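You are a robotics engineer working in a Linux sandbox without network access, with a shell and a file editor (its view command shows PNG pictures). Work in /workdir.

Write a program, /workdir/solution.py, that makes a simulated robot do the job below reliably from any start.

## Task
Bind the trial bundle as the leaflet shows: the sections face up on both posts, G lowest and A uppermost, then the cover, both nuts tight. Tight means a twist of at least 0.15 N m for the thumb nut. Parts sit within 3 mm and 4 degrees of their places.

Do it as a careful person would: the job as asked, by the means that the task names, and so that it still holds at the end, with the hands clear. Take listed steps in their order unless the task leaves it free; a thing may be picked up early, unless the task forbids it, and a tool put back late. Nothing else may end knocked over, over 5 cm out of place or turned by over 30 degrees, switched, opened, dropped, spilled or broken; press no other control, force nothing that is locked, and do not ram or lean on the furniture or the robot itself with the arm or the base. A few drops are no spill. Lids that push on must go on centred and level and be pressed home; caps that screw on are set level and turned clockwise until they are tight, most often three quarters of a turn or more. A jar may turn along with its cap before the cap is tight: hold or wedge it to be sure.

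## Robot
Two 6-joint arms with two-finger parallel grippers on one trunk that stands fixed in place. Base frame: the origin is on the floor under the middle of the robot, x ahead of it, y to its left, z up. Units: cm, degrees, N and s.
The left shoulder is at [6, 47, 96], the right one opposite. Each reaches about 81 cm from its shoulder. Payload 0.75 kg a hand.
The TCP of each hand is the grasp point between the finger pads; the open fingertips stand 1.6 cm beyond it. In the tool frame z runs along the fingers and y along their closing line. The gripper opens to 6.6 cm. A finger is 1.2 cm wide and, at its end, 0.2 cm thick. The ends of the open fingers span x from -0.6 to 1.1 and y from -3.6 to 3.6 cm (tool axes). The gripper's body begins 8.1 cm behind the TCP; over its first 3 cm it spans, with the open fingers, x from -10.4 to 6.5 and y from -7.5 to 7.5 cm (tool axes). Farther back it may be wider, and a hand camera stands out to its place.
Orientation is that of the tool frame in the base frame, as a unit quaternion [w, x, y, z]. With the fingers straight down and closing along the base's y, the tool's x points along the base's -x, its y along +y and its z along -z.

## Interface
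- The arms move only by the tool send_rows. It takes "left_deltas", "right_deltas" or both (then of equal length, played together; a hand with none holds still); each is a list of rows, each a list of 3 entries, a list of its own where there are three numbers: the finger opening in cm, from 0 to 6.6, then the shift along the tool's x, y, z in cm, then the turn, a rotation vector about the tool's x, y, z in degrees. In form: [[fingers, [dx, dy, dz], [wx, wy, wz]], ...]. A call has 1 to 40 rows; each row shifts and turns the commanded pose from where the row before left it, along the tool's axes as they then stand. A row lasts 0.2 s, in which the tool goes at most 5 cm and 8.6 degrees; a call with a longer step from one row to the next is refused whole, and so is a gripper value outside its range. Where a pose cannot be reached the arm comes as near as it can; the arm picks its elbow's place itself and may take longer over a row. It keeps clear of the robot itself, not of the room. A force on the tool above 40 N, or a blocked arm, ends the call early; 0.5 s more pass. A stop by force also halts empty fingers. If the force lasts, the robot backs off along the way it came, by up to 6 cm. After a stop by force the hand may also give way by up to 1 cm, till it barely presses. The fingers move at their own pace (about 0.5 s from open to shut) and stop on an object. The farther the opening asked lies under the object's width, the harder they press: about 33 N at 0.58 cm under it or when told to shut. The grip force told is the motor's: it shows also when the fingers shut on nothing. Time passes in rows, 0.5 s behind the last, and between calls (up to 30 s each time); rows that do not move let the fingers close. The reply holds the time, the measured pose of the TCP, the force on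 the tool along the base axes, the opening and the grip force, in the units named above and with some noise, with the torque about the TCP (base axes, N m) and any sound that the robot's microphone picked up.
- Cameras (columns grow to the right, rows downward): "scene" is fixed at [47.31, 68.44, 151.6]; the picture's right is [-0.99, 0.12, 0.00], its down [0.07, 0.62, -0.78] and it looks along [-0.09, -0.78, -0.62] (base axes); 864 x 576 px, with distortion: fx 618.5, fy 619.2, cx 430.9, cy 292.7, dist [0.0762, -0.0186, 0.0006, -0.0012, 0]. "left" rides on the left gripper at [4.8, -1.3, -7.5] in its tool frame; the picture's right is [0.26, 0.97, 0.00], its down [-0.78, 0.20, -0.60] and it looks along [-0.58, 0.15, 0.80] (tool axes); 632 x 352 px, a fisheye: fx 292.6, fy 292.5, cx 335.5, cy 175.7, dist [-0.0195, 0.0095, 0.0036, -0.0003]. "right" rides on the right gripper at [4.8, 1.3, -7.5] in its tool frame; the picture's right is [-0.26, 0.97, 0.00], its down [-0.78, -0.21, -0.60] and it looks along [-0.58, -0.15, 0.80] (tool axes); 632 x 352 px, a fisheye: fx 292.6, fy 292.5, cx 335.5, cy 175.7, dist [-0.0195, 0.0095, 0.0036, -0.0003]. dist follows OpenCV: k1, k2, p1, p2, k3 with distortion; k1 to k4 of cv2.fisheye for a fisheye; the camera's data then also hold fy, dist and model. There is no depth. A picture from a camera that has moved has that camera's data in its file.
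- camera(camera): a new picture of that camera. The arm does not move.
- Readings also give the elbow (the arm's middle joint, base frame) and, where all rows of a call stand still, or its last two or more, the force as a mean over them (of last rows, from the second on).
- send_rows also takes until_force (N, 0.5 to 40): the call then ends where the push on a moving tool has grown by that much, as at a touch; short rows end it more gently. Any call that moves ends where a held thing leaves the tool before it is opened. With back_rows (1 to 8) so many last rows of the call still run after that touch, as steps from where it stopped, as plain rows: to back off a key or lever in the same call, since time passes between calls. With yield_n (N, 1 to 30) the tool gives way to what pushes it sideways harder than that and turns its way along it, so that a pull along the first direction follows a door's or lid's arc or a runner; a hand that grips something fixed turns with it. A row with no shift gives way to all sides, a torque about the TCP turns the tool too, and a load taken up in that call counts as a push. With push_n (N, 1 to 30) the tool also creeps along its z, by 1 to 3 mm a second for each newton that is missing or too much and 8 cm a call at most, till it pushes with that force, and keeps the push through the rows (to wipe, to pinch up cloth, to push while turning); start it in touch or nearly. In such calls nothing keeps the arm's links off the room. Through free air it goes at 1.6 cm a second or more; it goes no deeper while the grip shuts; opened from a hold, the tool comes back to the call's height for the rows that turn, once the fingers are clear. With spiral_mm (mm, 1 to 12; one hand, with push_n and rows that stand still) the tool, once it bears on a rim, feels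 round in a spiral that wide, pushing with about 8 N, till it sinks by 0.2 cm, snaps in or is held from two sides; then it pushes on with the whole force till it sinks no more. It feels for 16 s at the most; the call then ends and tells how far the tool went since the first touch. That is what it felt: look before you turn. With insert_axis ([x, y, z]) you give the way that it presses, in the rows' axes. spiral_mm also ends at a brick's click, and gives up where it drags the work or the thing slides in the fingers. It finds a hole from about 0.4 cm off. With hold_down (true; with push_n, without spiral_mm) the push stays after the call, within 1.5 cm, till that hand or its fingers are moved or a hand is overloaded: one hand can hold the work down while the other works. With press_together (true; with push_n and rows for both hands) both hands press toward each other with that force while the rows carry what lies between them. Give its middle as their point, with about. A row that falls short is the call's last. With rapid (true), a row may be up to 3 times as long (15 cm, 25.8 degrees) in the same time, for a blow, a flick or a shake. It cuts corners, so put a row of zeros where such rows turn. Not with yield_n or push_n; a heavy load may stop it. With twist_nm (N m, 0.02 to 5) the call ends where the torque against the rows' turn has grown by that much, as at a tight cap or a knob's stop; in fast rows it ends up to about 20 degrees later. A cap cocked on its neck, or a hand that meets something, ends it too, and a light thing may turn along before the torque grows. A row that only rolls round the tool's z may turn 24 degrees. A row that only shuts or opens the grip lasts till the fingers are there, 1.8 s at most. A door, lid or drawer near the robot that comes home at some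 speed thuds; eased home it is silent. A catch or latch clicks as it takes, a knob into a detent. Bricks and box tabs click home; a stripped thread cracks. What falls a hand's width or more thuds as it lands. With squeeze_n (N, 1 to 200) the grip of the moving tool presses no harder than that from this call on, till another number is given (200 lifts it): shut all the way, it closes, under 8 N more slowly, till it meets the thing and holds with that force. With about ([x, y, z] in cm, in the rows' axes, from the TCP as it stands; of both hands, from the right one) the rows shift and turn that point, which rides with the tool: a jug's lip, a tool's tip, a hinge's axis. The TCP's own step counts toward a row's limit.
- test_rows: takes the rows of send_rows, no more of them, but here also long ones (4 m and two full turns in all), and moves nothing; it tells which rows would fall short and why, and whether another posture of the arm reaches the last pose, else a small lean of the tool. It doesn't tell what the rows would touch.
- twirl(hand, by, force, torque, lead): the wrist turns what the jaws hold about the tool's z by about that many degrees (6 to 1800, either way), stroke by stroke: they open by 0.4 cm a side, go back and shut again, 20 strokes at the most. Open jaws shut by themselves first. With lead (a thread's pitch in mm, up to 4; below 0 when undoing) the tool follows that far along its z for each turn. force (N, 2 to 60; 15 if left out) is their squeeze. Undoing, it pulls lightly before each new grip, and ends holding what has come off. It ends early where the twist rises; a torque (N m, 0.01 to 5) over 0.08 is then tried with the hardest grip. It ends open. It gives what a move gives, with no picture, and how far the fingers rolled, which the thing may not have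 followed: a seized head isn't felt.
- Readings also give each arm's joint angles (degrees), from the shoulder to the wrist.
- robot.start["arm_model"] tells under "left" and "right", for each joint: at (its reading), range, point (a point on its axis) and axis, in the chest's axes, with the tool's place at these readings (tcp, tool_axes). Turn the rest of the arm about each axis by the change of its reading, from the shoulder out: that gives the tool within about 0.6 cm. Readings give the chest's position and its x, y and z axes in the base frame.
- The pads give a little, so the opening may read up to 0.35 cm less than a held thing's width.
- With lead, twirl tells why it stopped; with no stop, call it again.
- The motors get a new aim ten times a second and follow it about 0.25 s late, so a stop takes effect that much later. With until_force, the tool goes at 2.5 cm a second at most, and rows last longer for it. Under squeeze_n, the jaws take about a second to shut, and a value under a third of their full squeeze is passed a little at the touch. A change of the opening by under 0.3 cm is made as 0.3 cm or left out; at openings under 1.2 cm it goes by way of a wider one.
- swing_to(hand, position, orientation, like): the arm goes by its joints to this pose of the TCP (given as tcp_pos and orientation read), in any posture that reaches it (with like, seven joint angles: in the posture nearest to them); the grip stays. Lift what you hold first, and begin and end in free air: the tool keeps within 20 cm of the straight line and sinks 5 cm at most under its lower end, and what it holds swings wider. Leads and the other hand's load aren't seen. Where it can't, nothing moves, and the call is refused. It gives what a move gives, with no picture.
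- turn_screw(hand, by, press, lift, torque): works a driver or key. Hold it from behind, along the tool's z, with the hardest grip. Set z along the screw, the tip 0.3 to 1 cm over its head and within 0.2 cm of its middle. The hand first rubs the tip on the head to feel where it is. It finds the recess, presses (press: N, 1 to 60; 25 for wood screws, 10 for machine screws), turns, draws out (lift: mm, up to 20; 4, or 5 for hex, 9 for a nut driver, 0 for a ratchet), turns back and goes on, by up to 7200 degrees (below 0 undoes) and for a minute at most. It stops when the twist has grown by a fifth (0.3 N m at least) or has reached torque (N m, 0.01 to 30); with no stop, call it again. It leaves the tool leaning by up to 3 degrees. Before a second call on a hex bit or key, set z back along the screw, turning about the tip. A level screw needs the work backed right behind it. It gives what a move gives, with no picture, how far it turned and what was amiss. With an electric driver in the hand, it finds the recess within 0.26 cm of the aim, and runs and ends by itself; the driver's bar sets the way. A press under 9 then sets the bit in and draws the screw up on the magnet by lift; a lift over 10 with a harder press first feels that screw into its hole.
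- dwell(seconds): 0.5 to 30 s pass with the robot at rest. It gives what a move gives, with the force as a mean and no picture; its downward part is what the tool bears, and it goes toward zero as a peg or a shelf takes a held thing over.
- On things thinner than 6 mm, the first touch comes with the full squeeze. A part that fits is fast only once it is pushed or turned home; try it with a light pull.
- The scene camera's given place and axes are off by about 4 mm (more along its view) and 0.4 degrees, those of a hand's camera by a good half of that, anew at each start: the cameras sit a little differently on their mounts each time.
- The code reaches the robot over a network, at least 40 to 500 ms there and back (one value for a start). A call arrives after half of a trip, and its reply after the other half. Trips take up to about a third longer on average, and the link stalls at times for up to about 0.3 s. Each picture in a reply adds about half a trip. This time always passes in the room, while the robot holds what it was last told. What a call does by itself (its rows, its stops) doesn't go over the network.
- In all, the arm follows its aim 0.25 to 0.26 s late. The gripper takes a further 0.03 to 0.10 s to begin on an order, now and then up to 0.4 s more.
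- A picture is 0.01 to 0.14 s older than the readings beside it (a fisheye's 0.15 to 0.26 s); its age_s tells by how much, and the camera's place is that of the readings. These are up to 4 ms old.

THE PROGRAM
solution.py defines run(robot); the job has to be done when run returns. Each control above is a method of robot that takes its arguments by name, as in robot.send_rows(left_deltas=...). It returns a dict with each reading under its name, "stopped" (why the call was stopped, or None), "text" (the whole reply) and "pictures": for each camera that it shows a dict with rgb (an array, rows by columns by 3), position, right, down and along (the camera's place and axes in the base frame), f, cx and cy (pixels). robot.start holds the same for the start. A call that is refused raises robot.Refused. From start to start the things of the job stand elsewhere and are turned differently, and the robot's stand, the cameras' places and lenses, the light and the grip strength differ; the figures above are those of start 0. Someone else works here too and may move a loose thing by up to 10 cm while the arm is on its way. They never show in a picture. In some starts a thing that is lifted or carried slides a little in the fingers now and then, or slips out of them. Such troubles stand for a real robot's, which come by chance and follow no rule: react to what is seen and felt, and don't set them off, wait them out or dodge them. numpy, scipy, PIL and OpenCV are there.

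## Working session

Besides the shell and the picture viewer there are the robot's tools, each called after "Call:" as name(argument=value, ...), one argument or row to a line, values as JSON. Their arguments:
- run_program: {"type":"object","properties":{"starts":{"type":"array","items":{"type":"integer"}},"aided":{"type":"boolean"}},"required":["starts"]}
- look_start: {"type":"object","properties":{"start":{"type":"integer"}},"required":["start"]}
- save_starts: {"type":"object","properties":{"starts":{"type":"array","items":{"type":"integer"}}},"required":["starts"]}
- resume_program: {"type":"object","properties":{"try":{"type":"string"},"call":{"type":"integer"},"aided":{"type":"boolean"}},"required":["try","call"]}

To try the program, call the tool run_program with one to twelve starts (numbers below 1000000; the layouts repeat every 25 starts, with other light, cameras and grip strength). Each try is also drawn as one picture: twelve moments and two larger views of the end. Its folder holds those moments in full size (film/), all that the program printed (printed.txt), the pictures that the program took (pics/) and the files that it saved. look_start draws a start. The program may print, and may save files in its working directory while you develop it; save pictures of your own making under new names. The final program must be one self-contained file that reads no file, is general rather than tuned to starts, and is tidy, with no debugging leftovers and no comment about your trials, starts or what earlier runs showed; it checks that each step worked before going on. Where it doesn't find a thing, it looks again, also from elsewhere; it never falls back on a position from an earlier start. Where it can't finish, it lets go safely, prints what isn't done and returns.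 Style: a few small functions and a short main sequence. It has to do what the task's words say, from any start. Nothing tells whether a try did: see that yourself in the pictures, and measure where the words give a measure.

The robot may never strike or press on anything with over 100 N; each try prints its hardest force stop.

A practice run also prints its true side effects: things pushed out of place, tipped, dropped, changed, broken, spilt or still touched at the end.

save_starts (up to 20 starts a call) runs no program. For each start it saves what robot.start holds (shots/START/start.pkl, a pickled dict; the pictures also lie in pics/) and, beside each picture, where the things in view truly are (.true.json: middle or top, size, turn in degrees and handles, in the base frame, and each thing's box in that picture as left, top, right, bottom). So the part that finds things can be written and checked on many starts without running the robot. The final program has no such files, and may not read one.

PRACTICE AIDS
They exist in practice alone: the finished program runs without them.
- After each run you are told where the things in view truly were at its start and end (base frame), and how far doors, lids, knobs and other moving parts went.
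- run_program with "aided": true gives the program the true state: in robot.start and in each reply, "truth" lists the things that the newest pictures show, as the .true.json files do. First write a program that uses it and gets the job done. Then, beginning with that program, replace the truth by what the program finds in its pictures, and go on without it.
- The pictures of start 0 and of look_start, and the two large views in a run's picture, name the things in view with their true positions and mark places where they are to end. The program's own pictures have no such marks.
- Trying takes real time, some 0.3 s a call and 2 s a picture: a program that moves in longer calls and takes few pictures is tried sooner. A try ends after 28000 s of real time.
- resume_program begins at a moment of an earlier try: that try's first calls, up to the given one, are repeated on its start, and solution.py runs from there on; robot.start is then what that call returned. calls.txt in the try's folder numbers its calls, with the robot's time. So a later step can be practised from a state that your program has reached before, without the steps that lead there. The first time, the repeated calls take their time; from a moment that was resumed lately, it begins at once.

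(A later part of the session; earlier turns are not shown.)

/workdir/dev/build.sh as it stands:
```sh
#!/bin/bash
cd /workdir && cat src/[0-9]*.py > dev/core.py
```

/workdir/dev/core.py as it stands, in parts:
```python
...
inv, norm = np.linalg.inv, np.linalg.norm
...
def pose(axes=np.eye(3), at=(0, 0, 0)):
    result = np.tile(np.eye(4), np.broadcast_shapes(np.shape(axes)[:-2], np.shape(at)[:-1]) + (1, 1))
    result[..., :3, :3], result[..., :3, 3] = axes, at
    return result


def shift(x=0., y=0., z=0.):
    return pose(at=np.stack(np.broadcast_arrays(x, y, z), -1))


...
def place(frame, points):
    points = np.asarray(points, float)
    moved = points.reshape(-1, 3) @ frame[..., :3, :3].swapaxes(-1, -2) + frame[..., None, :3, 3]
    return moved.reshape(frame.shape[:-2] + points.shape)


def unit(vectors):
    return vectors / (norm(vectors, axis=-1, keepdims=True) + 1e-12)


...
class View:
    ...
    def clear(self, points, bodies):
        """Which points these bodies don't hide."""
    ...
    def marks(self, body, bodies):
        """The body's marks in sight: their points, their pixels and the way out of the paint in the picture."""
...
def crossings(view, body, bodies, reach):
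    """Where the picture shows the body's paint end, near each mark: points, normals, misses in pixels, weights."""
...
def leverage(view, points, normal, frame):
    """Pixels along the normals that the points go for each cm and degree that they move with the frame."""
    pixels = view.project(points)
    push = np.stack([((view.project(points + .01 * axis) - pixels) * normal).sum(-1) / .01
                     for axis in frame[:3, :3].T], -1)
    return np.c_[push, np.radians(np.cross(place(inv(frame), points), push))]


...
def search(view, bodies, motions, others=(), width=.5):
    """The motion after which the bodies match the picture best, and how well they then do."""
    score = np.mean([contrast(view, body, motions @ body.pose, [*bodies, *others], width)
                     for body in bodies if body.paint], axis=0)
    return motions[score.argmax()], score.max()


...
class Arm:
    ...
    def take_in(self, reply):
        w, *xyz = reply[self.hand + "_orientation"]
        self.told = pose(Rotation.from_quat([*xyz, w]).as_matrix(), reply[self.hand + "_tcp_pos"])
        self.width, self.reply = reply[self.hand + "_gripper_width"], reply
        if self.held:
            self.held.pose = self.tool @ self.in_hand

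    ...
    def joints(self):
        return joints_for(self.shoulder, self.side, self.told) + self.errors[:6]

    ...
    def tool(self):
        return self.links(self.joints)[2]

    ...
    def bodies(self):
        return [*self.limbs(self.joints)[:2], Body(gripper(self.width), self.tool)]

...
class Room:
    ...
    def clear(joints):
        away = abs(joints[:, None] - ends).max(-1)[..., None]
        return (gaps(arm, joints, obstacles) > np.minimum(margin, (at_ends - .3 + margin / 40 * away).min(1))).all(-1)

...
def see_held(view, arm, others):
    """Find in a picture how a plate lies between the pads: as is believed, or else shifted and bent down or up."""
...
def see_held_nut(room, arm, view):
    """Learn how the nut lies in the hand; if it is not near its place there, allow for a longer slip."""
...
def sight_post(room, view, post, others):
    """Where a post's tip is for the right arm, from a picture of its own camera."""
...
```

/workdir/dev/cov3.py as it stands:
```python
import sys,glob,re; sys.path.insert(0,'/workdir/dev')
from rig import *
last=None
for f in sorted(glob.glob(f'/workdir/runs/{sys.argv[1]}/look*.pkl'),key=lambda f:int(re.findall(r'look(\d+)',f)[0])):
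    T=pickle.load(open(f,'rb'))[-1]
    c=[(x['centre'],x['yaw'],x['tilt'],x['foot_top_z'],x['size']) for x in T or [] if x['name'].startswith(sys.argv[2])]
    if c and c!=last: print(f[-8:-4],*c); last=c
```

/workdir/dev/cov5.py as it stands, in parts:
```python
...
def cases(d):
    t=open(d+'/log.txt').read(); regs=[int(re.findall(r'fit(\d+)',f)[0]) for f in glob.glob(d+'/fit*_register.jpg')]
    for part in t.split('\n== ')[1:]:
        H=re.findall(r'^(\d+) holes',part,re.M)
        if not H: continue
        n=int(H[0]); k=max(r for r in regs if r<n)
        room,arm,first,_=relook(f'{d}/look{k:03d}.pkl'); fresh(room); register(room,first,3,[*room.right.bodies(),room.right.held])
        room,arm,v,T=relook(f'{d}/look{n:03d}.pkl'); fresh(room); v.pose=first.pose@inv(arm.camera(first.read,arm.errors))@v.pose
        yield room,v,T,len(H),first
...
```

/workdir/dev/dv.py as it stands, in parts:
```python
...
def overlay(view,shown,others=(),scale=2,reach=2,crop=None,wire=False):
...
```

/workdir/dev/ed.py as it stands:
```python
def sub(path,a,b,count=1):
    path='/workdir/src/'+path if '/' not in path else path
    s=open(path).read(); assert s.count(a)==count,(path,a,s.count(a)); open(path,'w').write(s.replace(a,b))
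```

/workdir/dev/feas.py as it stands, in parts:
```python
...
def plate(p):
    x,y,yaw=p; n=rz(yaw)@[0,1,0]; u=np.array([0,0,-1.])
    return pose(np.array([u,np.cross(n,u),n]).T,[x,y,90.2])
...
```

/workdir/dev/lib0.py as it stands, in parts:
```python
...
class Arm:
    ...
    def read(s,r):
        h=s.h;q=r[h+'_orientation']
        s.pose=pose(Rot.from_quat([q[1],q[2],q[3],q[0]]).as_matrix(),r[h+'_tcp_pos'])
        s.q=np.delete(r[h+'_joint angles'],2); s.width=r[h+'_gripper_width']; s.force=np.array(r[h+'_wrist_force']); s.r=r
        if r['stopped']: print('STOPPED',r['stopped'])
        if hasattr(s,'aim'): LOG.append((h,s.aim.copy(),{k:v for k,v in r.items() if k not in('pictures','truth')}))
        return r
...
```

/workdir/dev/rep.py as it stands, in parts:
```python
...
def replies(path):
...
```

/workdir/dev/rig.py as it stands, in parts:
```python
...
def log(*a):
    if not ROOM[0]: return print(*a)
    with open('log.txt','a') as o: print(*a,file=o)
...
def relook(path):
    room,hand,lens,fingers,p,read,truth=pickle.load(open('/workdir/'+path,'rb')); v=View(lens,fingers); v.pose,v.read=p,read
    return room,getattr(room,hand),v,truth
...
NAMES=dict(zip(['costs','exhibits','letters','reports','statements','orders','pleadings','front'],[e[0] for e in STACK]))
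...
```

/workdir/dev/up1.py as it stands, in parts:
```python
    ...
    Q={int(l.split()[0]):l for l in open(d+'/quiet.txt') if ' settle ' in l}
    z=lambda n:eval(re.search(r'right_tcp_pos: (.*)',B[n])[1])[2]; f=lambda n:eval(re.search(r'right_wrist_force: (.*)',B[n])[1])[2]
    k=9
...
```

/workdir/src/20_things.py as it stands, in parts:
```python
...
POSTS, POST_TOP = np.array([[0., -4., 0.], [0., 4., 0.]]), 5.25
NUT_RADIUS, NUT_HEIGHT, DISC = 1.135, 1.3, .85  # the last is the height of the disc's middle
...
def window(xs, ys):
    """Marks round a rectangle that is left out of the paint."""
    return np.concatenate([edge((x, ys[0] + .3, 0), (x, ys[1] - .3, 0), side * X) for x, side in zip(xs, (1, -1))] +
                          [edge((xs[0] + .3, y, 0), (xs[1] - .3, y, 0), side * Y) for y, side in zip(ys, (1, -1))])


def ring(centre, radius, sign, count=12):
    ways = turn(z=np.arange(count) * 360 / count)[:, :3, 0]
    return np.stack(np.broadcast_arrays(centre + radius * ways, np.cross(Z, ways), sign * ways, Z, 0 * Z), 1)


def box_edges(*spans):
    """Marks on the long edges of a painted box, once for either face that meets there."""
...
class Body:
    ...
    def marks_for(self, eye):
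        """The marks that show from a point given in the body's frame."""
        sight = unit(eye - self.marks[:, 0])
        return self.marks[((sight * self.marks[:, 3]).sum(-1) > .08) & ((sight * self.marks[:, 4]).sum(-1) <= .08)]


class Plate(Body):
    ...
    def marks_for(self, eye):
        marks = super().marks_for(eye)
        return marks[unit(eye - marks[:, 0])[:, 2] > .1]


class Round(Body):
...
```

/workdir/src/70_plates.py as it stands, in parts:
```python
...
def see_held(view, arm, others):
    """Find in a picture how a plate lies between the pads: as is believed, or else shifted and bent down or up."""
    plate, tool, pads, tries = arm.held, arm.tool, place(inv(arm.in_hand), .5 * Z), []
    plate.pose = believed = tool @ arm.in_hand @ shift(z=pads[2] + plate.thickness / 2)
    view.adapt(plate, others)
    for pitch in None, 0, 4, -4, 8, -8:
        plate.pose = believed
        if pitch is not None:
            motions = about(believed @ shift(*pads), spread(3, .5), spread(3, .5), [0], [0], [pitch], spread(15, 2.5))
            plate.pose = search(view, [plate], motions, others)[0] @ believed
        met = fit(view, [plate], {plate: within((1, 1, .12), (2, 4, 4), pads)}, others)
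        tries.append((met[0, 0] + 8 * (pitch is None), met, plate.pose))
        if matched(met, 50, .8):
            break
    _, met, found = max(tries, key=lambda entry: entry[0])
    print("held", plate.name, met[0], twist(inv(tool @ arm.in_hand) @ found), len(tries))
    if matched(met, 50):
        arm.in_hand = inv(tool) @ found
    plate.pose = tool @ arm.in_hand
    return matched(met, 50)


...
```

```bash
cd /workdir && sed -i 's/within((1, 1, .12), (2, 4, 4), pads)/within((1, 1, .2), (2, 4, 4), pads)/' src/70_plates.py && dev/build.sh && cat > dev/cov8.py <<'EOF'
from cov5 import *
def one(d):
    out=[]
    for room,v,T,_,first in cases(d):
        k=len(room.stack)
        if k>2: break
        shown=[room.jig,room.stack[-1],room.posts]
        for j,b in enumerate(shown[:2]):
            if j and k>1: continue
            pts,nrm,miss,w=crossings(first,b,shown,3); L=leverage(first,pts,nrm,b.pose); q=place(inv(b.pose),pts)
            for p,l,m,ww in zip(q,L,miss,w):
                i=np.argmin(norm(b.marks[:,0]-p,axis=1)); way=abs(b.marks[i,1]).argmax()
                if way==2: continue
                ax=1-way; out.append((j,ax,round(p[ax],2),round(p[2],2),k,m,l[ax],l[2],ww))
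    return out
D=sorted(glob.glob('runs/05[27]_start*')); A=np.array(sum(Pool(2).map(one,D),[]))
for key in np.unique(A[:,:4],axis=0):
    s=A[(A[:,:4]==key).all(1)]; o=''
    if (s[:,8]>0).sum()<150: continue
    for k in 1,2:
        g=s[(s[:,8]>0)&(s[:,4]==k)]
        if len(g)>20: o+=f' | {len(g)}/{(s[:,4]==k).sum()} px{np.percentile(g[:,5],[25,50,75])}'
    print(key,np.median(s[:,6:8],0).round(),o)
EOF
python3 dev/cov8.py
```

```text
[  0.     0.   -14.42  -0.28] [-9. -2.]  | 91/91 px[0.77 2.04 2.39] | 547/581 px[0.57 1.42 2.25]
[  0.     0.   -14.42   0.05] [-7.  4.]  | 1195/1212 px[-0.2  -0.01  0.18] | 421/481 px[-0.27  0.    0.26]
[  0.     0.   -14.39  -1.48] [-9. -2.]  | 91/91 px[-0.09  0.09  0.15] | 595/601 px[-0.92 -0.54 -0.16]
[  0.     0.   -14.     0.05] [9. 1.]  | 468/483 px[0.5  0.6  0.66] | 917/927 px[0.38 0.56 0.79]
[ 0.    0.    1.63 -0.28] [-7. -4.]  | 180/180 px[-0.23 -0.13 -0.01] | 58/59 px[-0.23 -0.11  0.07]
[0.   0.   1.63 0.7 ] [-8.  1.]  | 599/655 px[0.4  0.48 0.55] | 185/216 px[0.02 0.14 0.26]
[ 0.    0.    2.35 -0.28] [ 8. -1.]  | 279/279 px[1.31 1.7  2.11] | 174/174 px[1.25 1.48 1.69]
[0.   0.   2.35 0.7 ] [6. 5.]  | 762/780 px[-0.09  0.07  1.48] | 1104/1130 px[-0.28 -0.01  0.11]
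[ 0.    0.    2.36 -1.48] [ 8. -1.]  | 229/229 px[0.02 0.16 0.31] | 172/174 px[0.06 0.25 0.43]
[ 0.    0.    2.36 -0.28] [ 8. -1.]  | 316/316 px[0.72 0.92 1.04]
[  0.     1.   -11.68   0.7 ] [-4.  6.]  | 397/480 px[-0.15 -0.05  0.05] | 412/480 px[-0.88 -0.64 -0.42]
[  0.     1.   -11.67  -0.28] [-4.  5.]  | 344/479 px[-0.01  0.13  0.29] | 35/472 px[0.1  0.45 1.77]
[ 0.    1.   10.93  0.7 ] [-9.  4.]  | 326/340 px[-0.18 -0.1  -0.01] | 414/456 px[-0.5  -0.22  0.01]
[ 0.    1.   11.67 -1.48] [ 9. -2.]  | 659/662 px[-0.07  0.03  0.15] | 367/371 px[-0.17  0.06  0.45]
[ 0.    1.   11.68 -0.28] [ 9. -3.]  | 186/323 px[2.34 2.86 3.07] | 180/314 px[1.79 2.39 2.74]
[  1.    0.  -13.9   0. ] [-7.  4.]  | 1170/1177 px[0.01 0.13 0.28]
[ 1.   0.   1.5 -0.2] [ 9. -1.]  | 380/380 px[-0.15 -0.04  0.03]
[1.  0.  1.5 0. ] [6. 4.]  | 471/490 px[-0.18 -0.05  0.06]
[  1.    1.  -10.8   0. ] [-5.  5.]  | 903/912 px[-0.23 -0.08  0.05]
[ 1.   1.  10.8 -0.2] [ 9. -3.]  | 340/343 px[-0.23 -0.12 -0.04]
```

```bash
cd /workdir && cat > dev/cov9.py <<'EOF'
from cov5 import *
import cov5
def truth_holes(room,T,plate):
    g=lambda nm:[t for t in T if NAMES.get(t['name'].split()[0],t['name'].split()[0])==nm]
    if not(g(plate.name) and g('back')): return None
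    return np.array(g(plate.name)[0]['centre'])-g('back')[0]['centre']-[6.2,0,-2.5]
def jigmarks(var):
    lip,fen=(-14,1.63) if var in(0,2) else (-13.93,1.57)
    lo=-.28 if var<2 else -1.48
    spans=[((-14.39,2.36),(-11.67,11.67),(-1.48,-.28)),((-14.42,lip),(-11.2,11.2),(-.28,.05)),((fen,2.35),(-11.68,11.68),(-.28,.7)),((-6.13,1.63),(10.93,11.68),(-.28,.7)),((-6.13,1.63),(-11.68,-10.93),(-.28,.7))]
    m=np.concatenate([box_edges(*s) for s in spans])
    if var>=2: m=m[(m[:,0,2]!=-.28)|(abs(m[:,0,0]+10)<3.8)]
    return m
f0=cov5.fresh
def one(a):
    d,var=a; out=[]
    def fresh(room): f0(room); room.jig.marks=jigmarks(var)
    cov5.fresh=fresh
    for room,v,T,nH,first in cases(d):
        if len(room.stack)>3: break
        arm=room.right; others=arm.bodies(); plate=arm.held; c=truth_holes(room,T,plate)
        if c is None: continue
        see_held(v,arm,others); e=place(inv(room.jig.pose),v.pose[:3,3])
        out.append([nH,len(room.stack),e[0]>-4,*(place(inv(room.jig.pose)@plate.pose,[-6.9,0,-plate.thickness/2])-c)])
    return out
D=sorted(glob.glob('runs/05[27]_start*'))
for var in 0,1,2,3:
    A=np.array(sum(Pool(2).map(one,[(d,var) for d in D]),[])); print(var)
    for k,side in (1,0),(1,1),(2,0),(3,0):
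        s=A[(A[:,1]==k)&(A[:,2]==side)]; print('  ',k,side,len(s),s[:,3:].mean(0),s[:,3:].std(0))
EOF
python3 dev/cov9.py
```

```text
0
   1 0 9 [-0.08  0.24  0.16] [0.06 0.16 0.13]
   1 1 15 [0.04 0.09 0.04] [0.05 0.08 0.06]
   2 0 21 [-0.   -0.04 -0.13] [0.08 0.09 0.08]
   3 0 20 [-0.   -0.05 -0.03] [0.06 0.1  0.07]
1
   1 0 9 [-0.06  0.24  0.15] [0.06 0.16 0.13]
   1 1 15 [0.03 0.08 0.04] [0.05 0.07 0.06]
   2 0 21 [ 0.02 -0.04 -0.15] [0.07 0.09 0.08]
   3 0 20 [ 0.01 -0.06 -0.05] [0.05 0.1  0.07]
2
   1 0 9 [-0.09  0.24  0.17] [0.06 0.16 0.13]
   1 1 15 [0.05 0.09 0.06] [0.06 0.08 0.07]
   2 0 21 [-0.02 -0.04 -0.11] [0.07 0.08 0.08]
   3 0 20 [-0.02 -0.05 -0.01] [0.05 0.1  0.06]
3
   1 0 9 [-0.06  0.24  0.16] [0.05 0.16 0.13]
   1 1 15 [0.03 0.09 0.05] [0.05 0.08 0.07]
   2 0 21 [ 0.01 -0.04 -0.13] [0.07 0.08 0.08]
   3 0 20 [ 0.01 -0.06 -0.04] [0.05 0.1  0.06]
```

```bash
cd /workdir && cat > dev/cov10.py <<'EOF'
from cov5 import *
I=[]
for d in sorted(glob.glob('runs/05[27]_start*')):
    room,v,T,nH,first=next(cases(d)); e=place(inv(room.jig.pose),v.pose[:3,3])
    if e[0]>-4: continue
    arm=room.right; others=arm.bodies(); plate=arm.held; see_held(v,arm,others)
    g=lambda nm:[t for t in T if NAMES.get(t['name'].split()[0],t['name'].split()[0])==nm][0]['centre']
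    c=np.array(g(plate.name))-g('back')-[6.2,0,-2.5]; err=place(inv(room.jig.pose)@plate.pose,[-6.9,0,-.2])-c
    print(d[-12:],nH,err,e,np.sqrt(np.diag(first.scatter))[:3])
    if err[1]>.25 and len(I)<4: I+=[overlay(first,[room.jig,room.stack[-1],room.posts],[],scale=2.6,crop=(place(room.jig.pose,[-6,0,1]),330))[100:-60],overlay(v,[plate],others,scale=2.6,crop=(place(plate.pose,[-6,0,0]),330))[100:-60]]
cv2.imwrite('/workdir/view/a.png',np.vstack([np.hstack(I[:2]),np.hstack(I[2:4])]))
EOF
python3 dev/cov10.py
```

```text
052_start550 3 [-0.02  0.06  0.09] [-17.36  15.88  25.56] [0.18 0.18 0.04]
052_start555 4 [-0.1   0.3   0.31] [-15.87  19.92  26.58] [0.23 0.14 0.06]
052_start556 6 [-0.09  0.41  0.3 ] [-15.51  22.84  26.21] [0.22 0.15 0.06]
052_start557 3 [-0.06  0.28  0.08] [-15.83  20.18  26.49] [0.23 0.13 0.06]
052_start559 5 [-0.13  0.29  0.13] [-15.98  22.77  26.15] [0.23 0.15 0.07]
057_start601 4 [ 0.01 -0.12 -0.1 ] [-15.52  22.96  26.08] [0.23 0.15 0.06]
057_start630 5 [-0.08  0.24  0.13] [-16.33  20.39  26.33] [0.24 0.14 0.07]
057_start631 7 [-0.07  0.4   0.29] [-15.37  22.83  26.23] [0.23 0.16 0.06]
057_start632 8 [-0.21  0.31  0.25] [-19.89  17.87  23.41] [0.2  0.13 0.05]
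```

View /workdir/view/a.png

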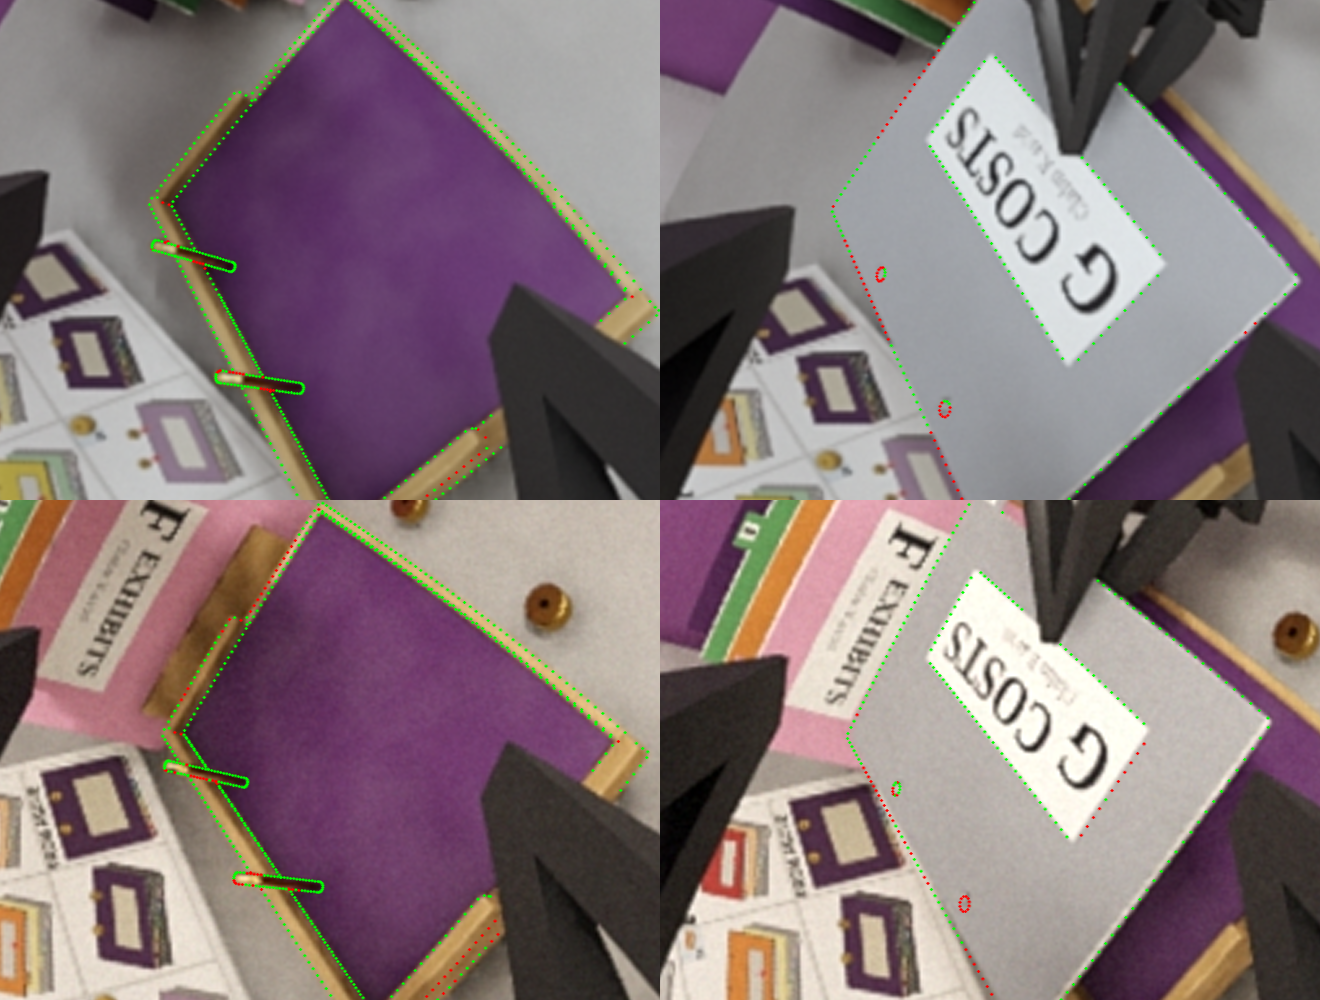

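```bash
cd /workdir && python3 - <<'EOF'
s=open('dev/cov9.py').read()
a=s.index('def jigmarks'); b=s.index('f0=')
s=s[:a]+'''def gmarks(p,var):
    spans=(p.front,p.back),(-10.5,10.5); rest=[window((-10.72,-5.71),(-7,7))]+[ring(h,.32,-1) for h in POSTS]
    m=box_edges(*spans,(-(.08,.4,.08,.4)[var],0))
    if var==2: m=m[m[:,0,2]==0]
    if var==3: rest[0]=window((-10.74,-5.69),(-7.04,7.04))
    return np.concatenate([m,*rest])
'''+s[b:].replace('room.jig.marks=jigmarks(var)','room.plates[0].marks=gmarks(room.plates[0],var)').replace('>3: break','>2: break').replace(',(3,0):',':')
open('dev/cov11.py','w').write(s)
EOF
python3 dev/cov11.py
```

```text
0
   1 0 9 [-0.08  0.24  0.16] [0.06 0.16 0.13]
   1 1 15 [0.04 0.09 0.04] [0.05 0.08 0.06]
   2 0 21 [-0.   -0.04 -0.13] [0.08 0.09 0.08]
1
   1 0 9 [-0.04  0.1   0.09] [0.04 0.09 0.1 ]
   1 1 15 [-0.   -0.01 -0.  ] [0.03 0.04 0.05]
   2 0 21 [-0.02  0.01 -0.12] [0.07 0.08 0.08]
2
   1 0 9 [-0.02  0.06  0.05] [0.05 0.12 0.13]
   1 1 15 [ 0.   -0.01  0.  ] [0.04 0.06 0.07]
   2 0 21 [-0.03 -0.01 -0.1 ] [0.07 0.07 0.08]
3
   1 0 9 [-0.04  0.08  0.08] [0.04 0.08 0.09]
   1 1 15 [-0.   -0.01  0.  ] [0.04 0.05 0.05]
   2 0 21 [-0.02  0.01 -0.11] [0.07 0.08 0.08]
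```

```bash
cd /workdir && python3 - <<'EOF'
import sys; sys.path.insert(0,'/workdir/dev')
from ed import sub
sub('20_things.py','''        marks = super().marks_for(eye)
''','''        marks = super().marks_for(eye)
        if self.paint == "grey" and self.pose[2, 2] > .5:  # upright white sides look the same
            marks[marks[:, 0, 2] < 0, 0, 2] = -self.thickness
''')
EOF
dev/build.sh; awk '/== C/{f=1} f' runs/057_start630/log.txt | cut -c1-150 | head -8; grep -A1 "^#33[5-9] " runs/057_start630/replies.txt | cut -c1-200; python3 dev/cov3.py 057_start630 orders; awk '/== n0/{f=1} f' runs/057_start601/log.txt | grep -v " nut [0-9]" | cut -c1-170 | head -50; cat dev/drops.py
```

```text
== C at call 322 cpu 28
330 hover section B right [ 44  51 100 104] [-0.03 -0.01  0.04 -0.   -0.06 -0.05]
336 closed [-0.11  0.04 -0.09]
  STOP 339 send_rows stopped in row 4 (right hand): the held thing left the tool; the commanded pose is now the measured one [('costs sec', [47.9, -25
346 standing section B [13 76] [ 0.01  4.5  -0.03  1.04  0.85  8.88]
346 hover section B right [ 31  51  16 100] [0. 0. 0. 0. 0. 0.]
Traceback (most recent call last):
  File "solution.py", line 9, in run
#335 send<follow<settle send_rows {'right_deltas': 6}
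clock: 617.4
--
#336 send<follow<glide send_rows {'right_deltas': 7}
clock: 619.5
--
#337 send<grip<clasp send_rows {'right_deltas': 2, 'squeeze_n': 200}
clock: 620.6
--
#338 send<follow<glide send_rows {'right_deltas': 5}
clock: 622.4
--
#339 send<follow<glide send_rows {'right_deltas': 7}
clock: 624.5
k013 ([38.0, -54.5, 83.5], 34.0, 90, [75.4, 91.6], [21.0, 16.2, 0.4])
k346 ([29.6, -42.5, 75.1], 33.0, 173, [73.5, 76.7], [21.0, 16.2, 0.4])
== n0 at call 687 cpu 51
692 spots [0.36] [ 38.03 -30.75  74.  ]
692 stance [53, 27, 26, 28, 36, 39, 26, 31, 26, 29, 23, 22, 24, 25, 35, 31, 36, 33, 33, 36]
692 pinch right [345.72 -29.76   0.07] 1.7375183 0.9193897113477061 [ 38.86  22.8  134.91 -82.42  23.56 130.91]
697 spots [0.5] [ 37.53 -31.    74.  ]
697 stance [50, 28, 0, 0, 0, 0, 0, 0, 0, 0, 0, 0, 0, 0, 0, 0, 0, 0, 0, 0]
703 closed [-0.03 -0.01  0.09]
704 grip 2.05 [-0.01  0.01  0.13 -0.04  0.13 -0.23]
710 post 1 [60 62 14 18  0  0] [ 0.24 -0.66 -0.  ]
  RUB 721  it sank and bears again, or is held fro [0.55, 1.23, -1.19]
c
723 seat [ 0.81  1.28 -1.06] T[55.8, -19.5][84.3, 85.7] y-128 t1
731 post 1 [61 74 19 19  0  0] [ 0.47 -0.55  0.09]
  RUB 740  it sank and bears again, or is held fro [0.18, 0.92, -1.15]
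c
742 seat [ 0.51  1.09 -1.1 ] T[55.4, -19.6][84.3, 85.6] y-97 t0
750 post 3 [52 76 15 19  0  0] [ 0.62 -0.39  0.02]
  RUB 761  it sank and bears again, or is held fro [0.43, 0.75, -1.14]
c
763 seat [ 0.65  0.84 -1.02] T[55.7, -19.6][84.3, 85.6] y-98 t1
766 rest [0. 0. 1.] [ 0.46 -0.45 -0.77] 2.240097 [ 43.76  29.57  96.9  -46.74  61.88 115.03]
776 pinch right [101.36  -0.21  -0.  ] 3.1944962 0.08331859158286636 [ 26.99  28.19  88.15   0.24  63.6  -74.5 ]
780 spots [0.96] [ 47.54 -25.02  84.2 ]
780 stance [48, 19, 0, 0, 0, 0, 0, 13, 12, 0, 0, 10, 0, 13, 0, 0, 0, 0, 0, 0]
786 closed [ 0.01 -0.08 -0.1 ]
787 grip 2.01 [-0.01 -0.   -0.12 -0.4   0.32 -0.04]
793 post 1 [55 59 16 19  0  0] [ 0.3  -0.43  0.21]
  RUB 804  it sank and bears again, or is held fro [-0.5, -0.57, -0.56]
806 seat [-0.01 -0.66 -0.69] T[54.8, -28.9][84.3, 85.6] y-108 t0 T[54.4, -21.8][84.6, 87.1] y100 t26
808 strokes 0 [550 255]
837 spots [] []
841 spots [] []
845 spots [] []
849 spots [] []
853 spots [] []
857 spots [] []
861 spots [] []
865 spots [] []
869 spots [] []
874 spots [] []
878 spots [0.77] [ 53.79 -22.28  84.2 ]
878 stance [0, 0, 0, 0, 0, 0, 11, 0, 0, 0, 0, 0, 0, 0, 0, 0, 0, 0, 0, 0]
878 pinch right [57.68 -2.43 -0.01] 3.1739426 0.14059290629545979 [ 27.47  42.85  61.48   1.03  73.25 -30.5 ]
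883 spots [] []
888 spots [] []
892 spots [] []
896 spots [] []
900 spots [] []
904 spots [] []
908 spots [] []
import sys,re,glob
for d in sorted(sum((glob.glob(f'/workdir/runs/{r}_start*') for r in sys.argv[1:]),[])):
    try: B=re.split(r'\n(?=#\d+ )',open(d+'/replies.txt').read())
    except: continue
    log=open(d+'/log.txt').read()
    for i,b in enumerate(B):
        if 'left the tool' in b:
            h=re.search(r'\((\w+) hand\)',b)[1]; w=re.search(h+r'_gripper_width: (\S+)',b)[1]; n=int(b[1:].split()[0])
            if float(w)>.1: continue
            j=max(k for k in range(i) if '<grip<' in B[k][:20]); t=lambda b:float(re.search(r'clock: (\S+)',b)[1]); p=lambda b:re.search(h+r'_tcp_pos: (.*)',b)[1]
            st=re.search(rf'STOP {n} .*',log); nuts=re.findall(r"'thumb nut', (\[.*?\], \d+)",st[0]) if st else ''
            print(d[14:],n,h,B[j].split()[1][10:],b.split()[1][12:],'dt %.1f'%(t(b)-t(B[j])),p(B[j]),p(b),nuts if 'nut' in B[j][:40] else '')
```

```bash
cd /workdir && cat dev/se3.py; python3 dev/se3.py 057 052 | cut -c1-170
```

```text
import sys,re,glob,numpy as np
R=[]
for d in sorted(sum((glob.glob(f'/workdir/runs/{r}_start*') for r in sys.argv[1:]),[])):
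    L=open(d+'/log.txt').read().split('\n'); B={int(b[1:].split()[0]):b for b in re.split(r'\n(?=#\d+ )',open(d+'/replies.txt').read())}
    for i,l in enumerate(L):
        if ' seat ' in l:
            n=int(l.split()[0]); off=np.array(re.search(r'\[(.*?)\]',l)[1].split(),float); T=re.findall(r'T\[.*?\]\[(.*?),.*?t(\d+)',l)
            met=re.search(r'\[(.*?)\]',L[i-1])[1].split(); on=any(84.65<float(z)<84.95 and int(t)%180<3 for z,t in T)
            post=[x for x in L[:i] if ' post ' in x][-1]; rub=B[n-2]
            R.append((on,off[2],f"{d[14:]} {n} z{off[2]:.2f} lat{np.hypot(*off[:2]):.2f} met{'/'.join(met)} {T} post {' '.join(post.split()[2:])[:60]} rub {re.search(r'first touch: *(\[.*?\])',rub)[1] if 'first touch' in rub else '-'}",int(met[0])/max(1,int(met[1]))))
on=[r for r in R if r[0]]; print(len(R),len(on),np.percentile([r[1] for r in on],[0,5,50,95,100]),np.percentile([r[3] for r in on],[0,5,25,50]))
for r in sorted(on,key=lambda r:-r[1])[:5]+sorted(on,key=lambda r:r[3])[:5]: print('ON ',r[2])
for r in R:
    if not r[0]: print('OFF',r[2])
48 40 [-1.1    -1.0405 -0.84   -0.709  -0.65  ] [0.65853659 0.70131757 0.8374613  0.90826331]
ON  057_start601 557 z-0.65 lat0.26 met32/36 [('84.8', '0')] post 1 [93 94 32 37 0 0] [-0.21 -0.62 0.14] rub [-0.43, -0.35, -0.67]
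ON  057_start631 681 z-0.69 lat0.16 met34/38 [('84.8', '0')] post 1 [64 64 17 19 0 0] [ 0.14 -0.22 -0.03] rub [-0.32, -0.01, -0.65]
ON  052_start562 574 z-0.71 lat0.11 met32/40 [('84.8', '0')] post 1 [76 97 37 38 0 0] [-0.09 0.15 0.15] rub [-0.42, -0.11, -0.74]
ON  052_start568 744 z-0.71 lat0.04 met32/32 [('84.8', '0')] post 2 [51 56 15 19 0 0] [0.11 0.05 0.08] rub [-0.31, -0.09, -0.66]
ON  057_start631 535 z-0.71 lat0.18 met31/31 [('84.8', '0')] post 1 [93 96 33 37 0 0] [ 0.04 -0.4 0.08] rub [0.1, 0.21, -0.21]
ON  052_start553 772 z-1.03 lat0.47 met27/41 [('84.8', '0')] post 1 [53 56 18 19 0 0] [0. 0.01 0.03] rub [0.45, 0.29, -0.65]
ON  052_start553 537 z-1.04 lat0.24 met27/40 [('84.8', '0')] post 3 [53 75 15 19 0 0] [-0.08 -0.06 0.08] rub [0.19, 0.09, -0.71]
ON  057_start604 730 z-0.91 lat0.23 met26/37 [('84.8', '0')] post 1 [58 61 19 19 0 0] [ 0.12 -0.26 0.07] rub [0.2, 0.11, -0.68]
ON  052_start565 555 z-1.10 lat0.48 met28/39 [('84.8', '0')] post 1 [57 79 18 19 0 0] [-0.1 -0.17 -0.02] rub [0.37, 0.26, -0.63]
ON  052_start567 708 z-0.97 lat0.26 met25/34 [('84.8', '0')] post 1 [53 56 15 18 0 0] [ 0.06 -0.22 0.09] rub [0.18, 0.09, -0.66]
OFF 052_start550 819 z-0.57 lat0.39 met26/30 [('84.7', '6')] post 2 [55 63 15 19 0 0] [0.21 0.01 0.01] rub [-0.1, -0.06, -0.59]
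OFF 052_start567 532 z-1.15 lat0.72 met18/36 [('84.2', '43')] post 1 [55 75 17 18 0 0] [-0.13 -0.37 0.19] rub [-0.57, -0.69, -1.0]
OFF 057_start601 723 z-1.06 lat1.51 met30/34 [('84.3', '1')] post 1 [60 62 14 18 0 0] [ 0.24 -0.66 -0. ] rub [0.55, 1.23, -1.19]
OFF 057_start601 742 z-1.10 lat1.20 met27/33 [('84.3', '0')] post 1 [61 74 19 19 0 0] [ 0.47 -0.55 0.09] rub [0.18, 0.92, -1.15]
OFF 057_start601 763 z-1.02 lat1.06 met27/32 [('84.3', '1')] post 3 [52 76 15 19 0 0] [ 0.62 -0.39 0.02] rub [0.43, 0.75, -1.14]
OFF 057_start601 806 z-0.69 lat0.66 met28/38 [('84.3', '0'), ('84.6', '26')] post 1 [55 59 16 19 0 0] [ 0.3 -0.43 0.21] rub [-0.5, -0.57, -0.56]
OFF 057_start628 725 z-0.55 lat0.05 met33/38 [('84.6', '17')] post 1 [56 59 18 19 0 0] [ 0.03 0.06 -0. ] rub [-0.08, -0.02, -0.53]
OFF 057_start637 691 z-0.93 lat0.36 met26/40 [('84.5', '18')] post 1 [57 64 18 19 0 0] [ 0.09 -0.09 -0.03] rub [-0.1, -0.11, -0.66]
```

```bash
cd /workdir && cat > dev/se4.py <<'EOF'
import sys,re,glob; sys.path.insert(0,'/workdir/dev')
from rig import *
def rd(b):
    g=lambda k:np.array(eval(re.search(r'right_'+k+r': (.*)',b)[1])); w,*q=g('orientation')
    return pose(Rotation.from_quat([*q,w]).as_matrix(),g('tcp_pos')),g('wrist_force'),g('gripper_width')
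for d in sorted(sum((glob.glob(f'runs/{r}*') for r in sys.argv[1:]),[])):
    L=open(d+'/log.txt').read().split('\n'); B={int(b[1:].split()[0]):b for b in re.split(r'\n(?=#\d+ )',open(d+'/replies.txt').read())}
    for i,l in enumerate(L):
        if ' seat ' not in l: continue
        n=int(l.split()[0]); k=int([x for x in L[:i] if ' post ' in x][-1].split()[0]); T=re.findall(r'T\[.*?\]\[(.*?),.*?t(\d+)',l); on=any(84.65<float(z)<84.95 and int(t)%180<3 for z,t in T)
        room,arm,v,tr=relook(f'{d}/look{k:03d}.pkl'); N=min([t for t in tr if t['name'][:5]=='thumb'],key=lambda t:norm(t['centre']-arm.tool[:3,3]))
        c=[t for t in tr if t['name'][:4]=='back']
        if not c: continue
        posts=np.array(c[0]['centre'])+POSTS+[6.2,0,2.75]; post=min(posts,key=lambda p:norm(p-N['centre']))
        P0=rd(B[k-1])[0]; loc=place(inv(P0),N['centre']); loc0=(arm.in_hand@shift(z=.65))[:3,3]; base=np.array(N['centre'])-place(P0,loc0)-post-[0,0,.65]
        o=''
        for m in n-4,n-3,n-2:
            P,F,w=rd(B[m]); o+=f' {place(P,loc0)+base}F{F.round().astype(int)}'
        print('ON ' if on else 'OFF',d[-3:],n,f"t{N['tilt']} lean{np.degrees(np.arccos(-P0[2,2])):.0f} el{arm.joints[2]:.0f}",re.sub(r' +',' ',o).replace('[ ','['))
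EOF
python3 dev/se4.py 057 052
```

```text
ON  550 561 t0 lean19 el39  [0.01 0.04 0.51]F[2 2 2] [-0.02 0.07 -0.68]F[1 0 5] [0.03 0.05 -1.37]F[3 3 8]
OFF 550 819 t1 lean33 el46  [0. 0.09 0.61]F[2 2 2] [0.08 0.14 -0.08]F[-1 -1 8] [-0.06 0.12 -0.67]F[-4 -3 2]
ON  553 537 t3 lean4 el44  [-0.01 -0. 0.49]F[2 1 2] [-0.03 0.02 -0.69]F[3 2 6] [0.2 0.13 -1.44]F[-3 -1 5]
ON  553 772 t0 lean14 el44  [0.05 0.08 0.48]F[2 1 3] [0.03 0.07 -0.71]F[-2 -2 2] [0.53 0.37 -1.39]F[-5 -3 3]
ON  555 709 t1 lean2 el63  [0.11 0. 0.54]F[2 2 2] [0.11 0.05 -0.65]F[1 0 3] [0.21 0.11 -1.29]F[-1 0 6]
ON  555 858 t2 lean19 el78  [0.01 -0.01 0.48]F[1 1 3] [0.13 0.03 -0.21]F[-1 0 13] [0.04 0.03 -0.74]F[-3 -1 7]
ON  556 597 t2 lean18 el87  [-0.01 -0.06 0.59]F[2 0 2] [0.04 -0.03 -0.49]F[2 -1 2] [-0.08 -0.09 -0.98]F[21 10 6]
ON  556 786 t0 lean30 el90  [0.11 -0.07 0.37]F[1 1 3] [0.08 -0.07 -0.7 ]F[-1 0 7] [0.05 -0.15 -0.79]F[-16 -5 16]
ON  557 570 t0 lean4 el85  [-0.02 0.09 0.67]F[1 0 2] [-0.02 0.06 -0.67]F[1 2 2] [0.23 0.14 -1.08]F[5 0 9]
ON  557 708 t1 lean5 el74  [-0. -0.12 0.42]F[1 1 3] [0.01 -0.07 -0.72]F[3 0 7] [-0.14 -0.05 -0.85]F[-2 2 6]
ON  559 569 t2 lean8 el46  [-0.08 0.05 0.64]F[2 2 2] [-0.08 0.04 -0.56]F[1 0 3] [0.34 0.2 -0.98]F[-6 -2 2]
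ON  559 814 t2 lean17 el46  [0.03 0.02 0.54]F[1 0 3] [0.01 0.07 -0.65]F[1 1 5] [-0.05 0.02 -0.85]F[-13 -11 11]
ON  562 574 t1 lean25 el104  [0.1 0.13 0.44]F[0 0 3] [0.26 0.24 -0.01]F[-2 -2 12] [-0.15 0.17 -0.7 ]F[0 -2 -2]
ON  562 729 t1 lean6 el67  [-0.09 -0.04 0.72]F[1 1 2] [-0. 0.01 -0.33]F[3 3 4] [0.23 0.3 -1.01]F[3 0 10]
ON  564 599 t1 lean31 el100  [-0.07 0.07 0.62]F[0 0 4] [-0.11 0.05 -0.73]F[2 0 3] [0.06 0.15 -0.91]F[3 1 12]
ON  564 747 t1 lean9 el69  [0.04 -0.03 0.41]F[2 1 1] [0.27 0.09 -0.14]F[0 0 12] [0.21 0.02 -0.71]F[-3 -1 6]
ON  565 555 t1 lean9 el76  [-0.17 -0.02 0.54]F[2 0 2] [-0. 0.02 -0.55]F[2 2 2] [0.36 0.27 -1.34]F[-16 -12 11]
ON  565 711 t0 lean15 el64  [0.08 0.02 0.74]F[1 1 2] [0.18 0.02 -0.09]F[0 1 10] [0.15 -0.05 -0.69]F[-4 -2 6]
OFF 567 532 t1 lean5 el80  [0.19 -0.01 0.54]F[2 1 2] [0.33 0.05 -0.08]F[0 0 12] [-0.19 -0.67 -1.07]F[-1 0 6]
ON  567 572 t1 lean1 el73  [-0.07 0.01 0.74]F[1 1 2] [-0.04 -0.04 -0.59]F[0 0 2] [0.03 -0.03 -1.17]F[1 1 7]
ON  567 708 t0 lean9 el69  [-0.04 -0.01 0.55]F[2 1 2] [0. 0.01 -0.61]F[0 0 3] [0.21 0.12 -1.3 ]F[-2 0 4]
ON  568 547 t2 lean4 el47  [0.1 0.02 0.67]F[1 2 2] [0.14 0.03 -0.13]F[6 3 15] [0.14 0.08 -0.73]F[-2 -1 6]
ON  568 744 t1 lean14 el45  [0.04 0.1 0.5 ]F[3 2 2] [0.19 0.14 -0.07]F[5 4 15] [-0.13 0.14 -0.76]F[-5 -4 3]
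ON  572 533 t1 lean10 el85  [-0.04 -0.06 0.66]F[0 0 3] [0.05 -0.03 -0.59]F[1 0 3] [0.02 -0.15 -0.77]F[14 18 8]
ON  572 679 t0 lean7 el66  [-0.15 -0.06 0.63]F[2 0 2] [-0.14 -0.05 -0.63]F[2 2 4] [0.24 0.14 -0.88]F[3 1 10]
ON  601 557 t3 lean25 el93  [0.08 0.17 0.41]F[1 0 3] [0.32 0.24 -0.04]F[-2 -1 10] [-0.08 -0.12 -0.72]F[-2 -2 6]
OFF 601 723 t0 lean29 el89  [0.22 0.05 0.33]F[0 -1 3] [0.49 0.15 -0.09]F[-2 0 10] [1.12 1.38 -1.25]F[0 0 4]
OFF 601 742 t1 lean35 el89  [0.27 0.21 0.41]F[2 -1 2] [0.56 0.38 -0.02]F[-1 -2 11] [0.75 1.31 -1.19]F[-1 -1 4]
OFF 601 763 t1 lean37 el91  [0.39 0.39 0.35]F[1 0 2] [0.52 0.45 -0.05]F[-2 -2 10] [1. 1.2 -1.18]F[0 -2 5]
OFF 601 806 t1 lean1 el46  [-0.1 -0.4 0.74]F[0 0 1] [-0.05 -0.38 -0.09]F[4 3 14] [-0.54 -0.94 -0.65]F[-4 -3 5]
ON  604 574 t0 lean7 el82  [0.03 -0.05 0.76]F[2 0 3] [0.01 -0.05 -0.45]F[1 3 4] [0.04 -0.07 -1.2 ]F[3 1 5]
ON  604 730 t0 lean2 el57  [0. -0.11 0.48]F[2 2 2] [0.03 -0.1 -0.62]F[2 1 5] [0.24 0.01 -1.31]F[0 1 5]
ON  628 544 t0 lean4 el44  [0.02 -0.02 0.64]F[2 1 3] [0.08 0.02 -0.69]F[4 3 8] [0.31 0.12 -0.84]F[-5 -4 4]
OFF 628 725 t1 lean14 el45  [0.12 0.08 0.73]F[2 1 3] [0.28 0.2 -0.11]F[1 0 7] [0.25 0.23 -0.68]F[-5 -4 2]
ON  631 535 t0 lean20 el89  [0.1 -0.1 0.47]F[2 1 3] [0.04 -0.01 -0.65]F[-1 0 3] [0.21 0.2 -0.85]F[6 9 12]
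ON  631 681 t0 lean31 el91  [0.13 -0.06 0.46]F[2 0 1] [0.35 0.01 -0.09]F[0 -1 9] [0.01 -0. -0.74]F[-4 -1 -1]
ON  637 554 t1 lean23 el101  [-0.16 -0.07 0.66]F[1 1 2] [-0.11 -0.02 -0.67]F[1 0 3] [0.03 0.16 -0.76]F[2 0 8]
OFF 637 691 t1 lean5 el56  [-0.15 -0.18 0.71]F[0 0 2] [-0.09 -0.21 -0.02]F[0 0 10] [-0.2 -0.26 -0.68]F[-1 -1 5]
ON  639 549 t0 lean31 el101  [0.09 -0.11 0.46]F[1 0 3] [0.34 -0.18 -0.19]F[0 0 9] [-0.19 -0.06 -0.87]F[-2 -2 4]
ON  639 684 t2 lean10 el71  [-0.08 -0.01 0.7 ]F[2 1 2] [-0.04 -0.01 -0.52]F[2 2 2] [0.16 0.11 -0.86]F[2 0 9]
ON  640 601 t3 lean4 el67  [-0.15 -0.1 0.7 ]F[1 1 3] [-0.12 -0.11 -0.49]F[0 0 1] [0.07 0.07 -0.86]F[-4 -6 5]
ON  640 814 t1 lean5 el45  [-0.06 0.04 0.69]F[2 0 3] [-0.07 -0.02 -0.59]F[1 1 2] [0.11 0.09 -0.89]F[0 0 6]
ON  642 677 t0 lean6 el81  [-0.1 -0.03 0.68]F[0 2 3] [-0.11 -0. -0.56]F[1 2 2] [-0.24 0.22 -0.73]F[3 -3 6]
ON  642 815 t2 lean9 el71  [-0. 0.13 0.3 ]F[1 0 2] [0.07 0.17 -0.09]F[0 1 15] [-0.18 -0.19 -0.75]F[0 0 6]
ON  643 588 t0 lean6 el52  [-0.06 0. 0.71]F[4 2 4] [-0.01 0.03 -0.59]F[2 1 4] [0.28 0.22 -0.93]F[-8 -3 3]
ON  643 859 t1 lean14 el43  [-0.08 -0.06 0.56]F[1 1 3] [-0.04 -0.01 -0.7 ]F[0 0 2] [0.31 0.14 -1.2 ]F[-2 -2 7]
ON  649 547 t0 lean8 el84  [-0.01 -0.04 0.7 ]F[1 0 3] [0.07 0.03 -0.65]F[2 0 7] [0.32 0.09 -0.98]F[-1 0 6]
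ON  649 681 t1 lean9 el71  [0.04 -0.08 0.6 ]F[1 1 3] [0.03 -0.09 -0.65]F[1 1 4] [0.02 -0.05 -0.88]F[1 1 1]
```

```bash
cd /workdir && cat > dev/se5.py <<'EOF'
from cov5 import *
core.print=print
d='runs/057_start601'; I=[]; F=[]
def f(view,shown,free,others=(),*a):
    m=rigfit(view,shown,free,others,*a); F.append((view,shown,m)); return m
rigfit=core.fit; core.fit=f
for n in 710,750,793:
    room,arm,v,T=relook(f'{d}/look{n}.pkl'); fresh(room); nut=arm.held; b=nut.pose
    see_held_nut(room,arm,v); print('in hand',(arm.in_hand@shift(z=DISC))[:3,3],'mount',arm.errors[12:]); F.clear()
    tip=sight_post(room,v,room.jig.pose@shift(0,4,POST_TOP),[nut]); mv,sh,_=max(F,key=lambda e:(1,3,0)@e[2]@(2,-1))
    N=min([t for t in T if t['name'][:5]=='thumb'],key=lambda t:norm(t['centre']-arm.tool[:3,3]))
    e=(place(nut.pose,.65*Z)-tip)-(np.array(N['centre'])-[54.7,-21,85.45]); print('err',e,'sight',unit(tip-v.pose[:3,3]),norm(tip-v.pose[:3,3]),[t['centre'] for t in T if t['name'][:4] in('back','fron')])
    n2=copy(nut); n2.pose=mv.pose@inv(v.pose)@nut.pose
    I.append(overlay(mv,[*sh,n2],[],scale=2.2,crop=(place(n2.pose,-Z),250)))
cv2.imwrite('/workdir/view/a.png',np.hstack(I))
EOF
python3 dev/se5.py
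```

```text
nut 5 [30 37] [ 55.87 -21.    86.51] [0.02 0.01 1.  ]
in hand [ 0.24 -0.1   0.9 ] mount [ 0.05 -0.16  0.46 -0.02 -0.06 -0.05]
post 1 [60 62 14 18  0  0] [ 0.24 -0.66 -0.  ]
err [-0.31 -0.15  0.17] sight [ 0.7   0.16 -0.69] 9.669586139744808 [[48.5, -24.9, 84.2], [48.5, -24.9, 82.7]]
nut 0 [39 39] [ 55.28 -20.59  86.01] [0.02 0.01 1.  ]
in hand [ 0.18 -0.12  0.88] mount [ 0.05 -0.16  0.46 -0.02 -0.06 -0.05]
post 1 [69 80 15 19  0  0] [ 0.38 -0.62  0.21]
err [-0.13 -0.17 -0.05] sight [ 0.61  0.57 -0.55] 8.92956500365056 [[48.5, -24.9, 84.2], [48.5, -24.9, 82.7]]
nut 0 [22 34] [ 55.99 -20.84  86.17] [0.01 0.   1.  ]
in hand [-0.02 -0.13  1.13] mount [ 0.05 -0.16  0.46 -0.02 -0.06 -0.05]
post 1 [55 63 16 19  0  0] [ 0.28 -0.43  0.24]
err [ 0.07 -0.02 -0.32] sight [ 0.39  0.01 -0.92] 10.32605815426347 [[48.6, -24.9, 84.2], [48.6, -24.9, 82.7]]
```

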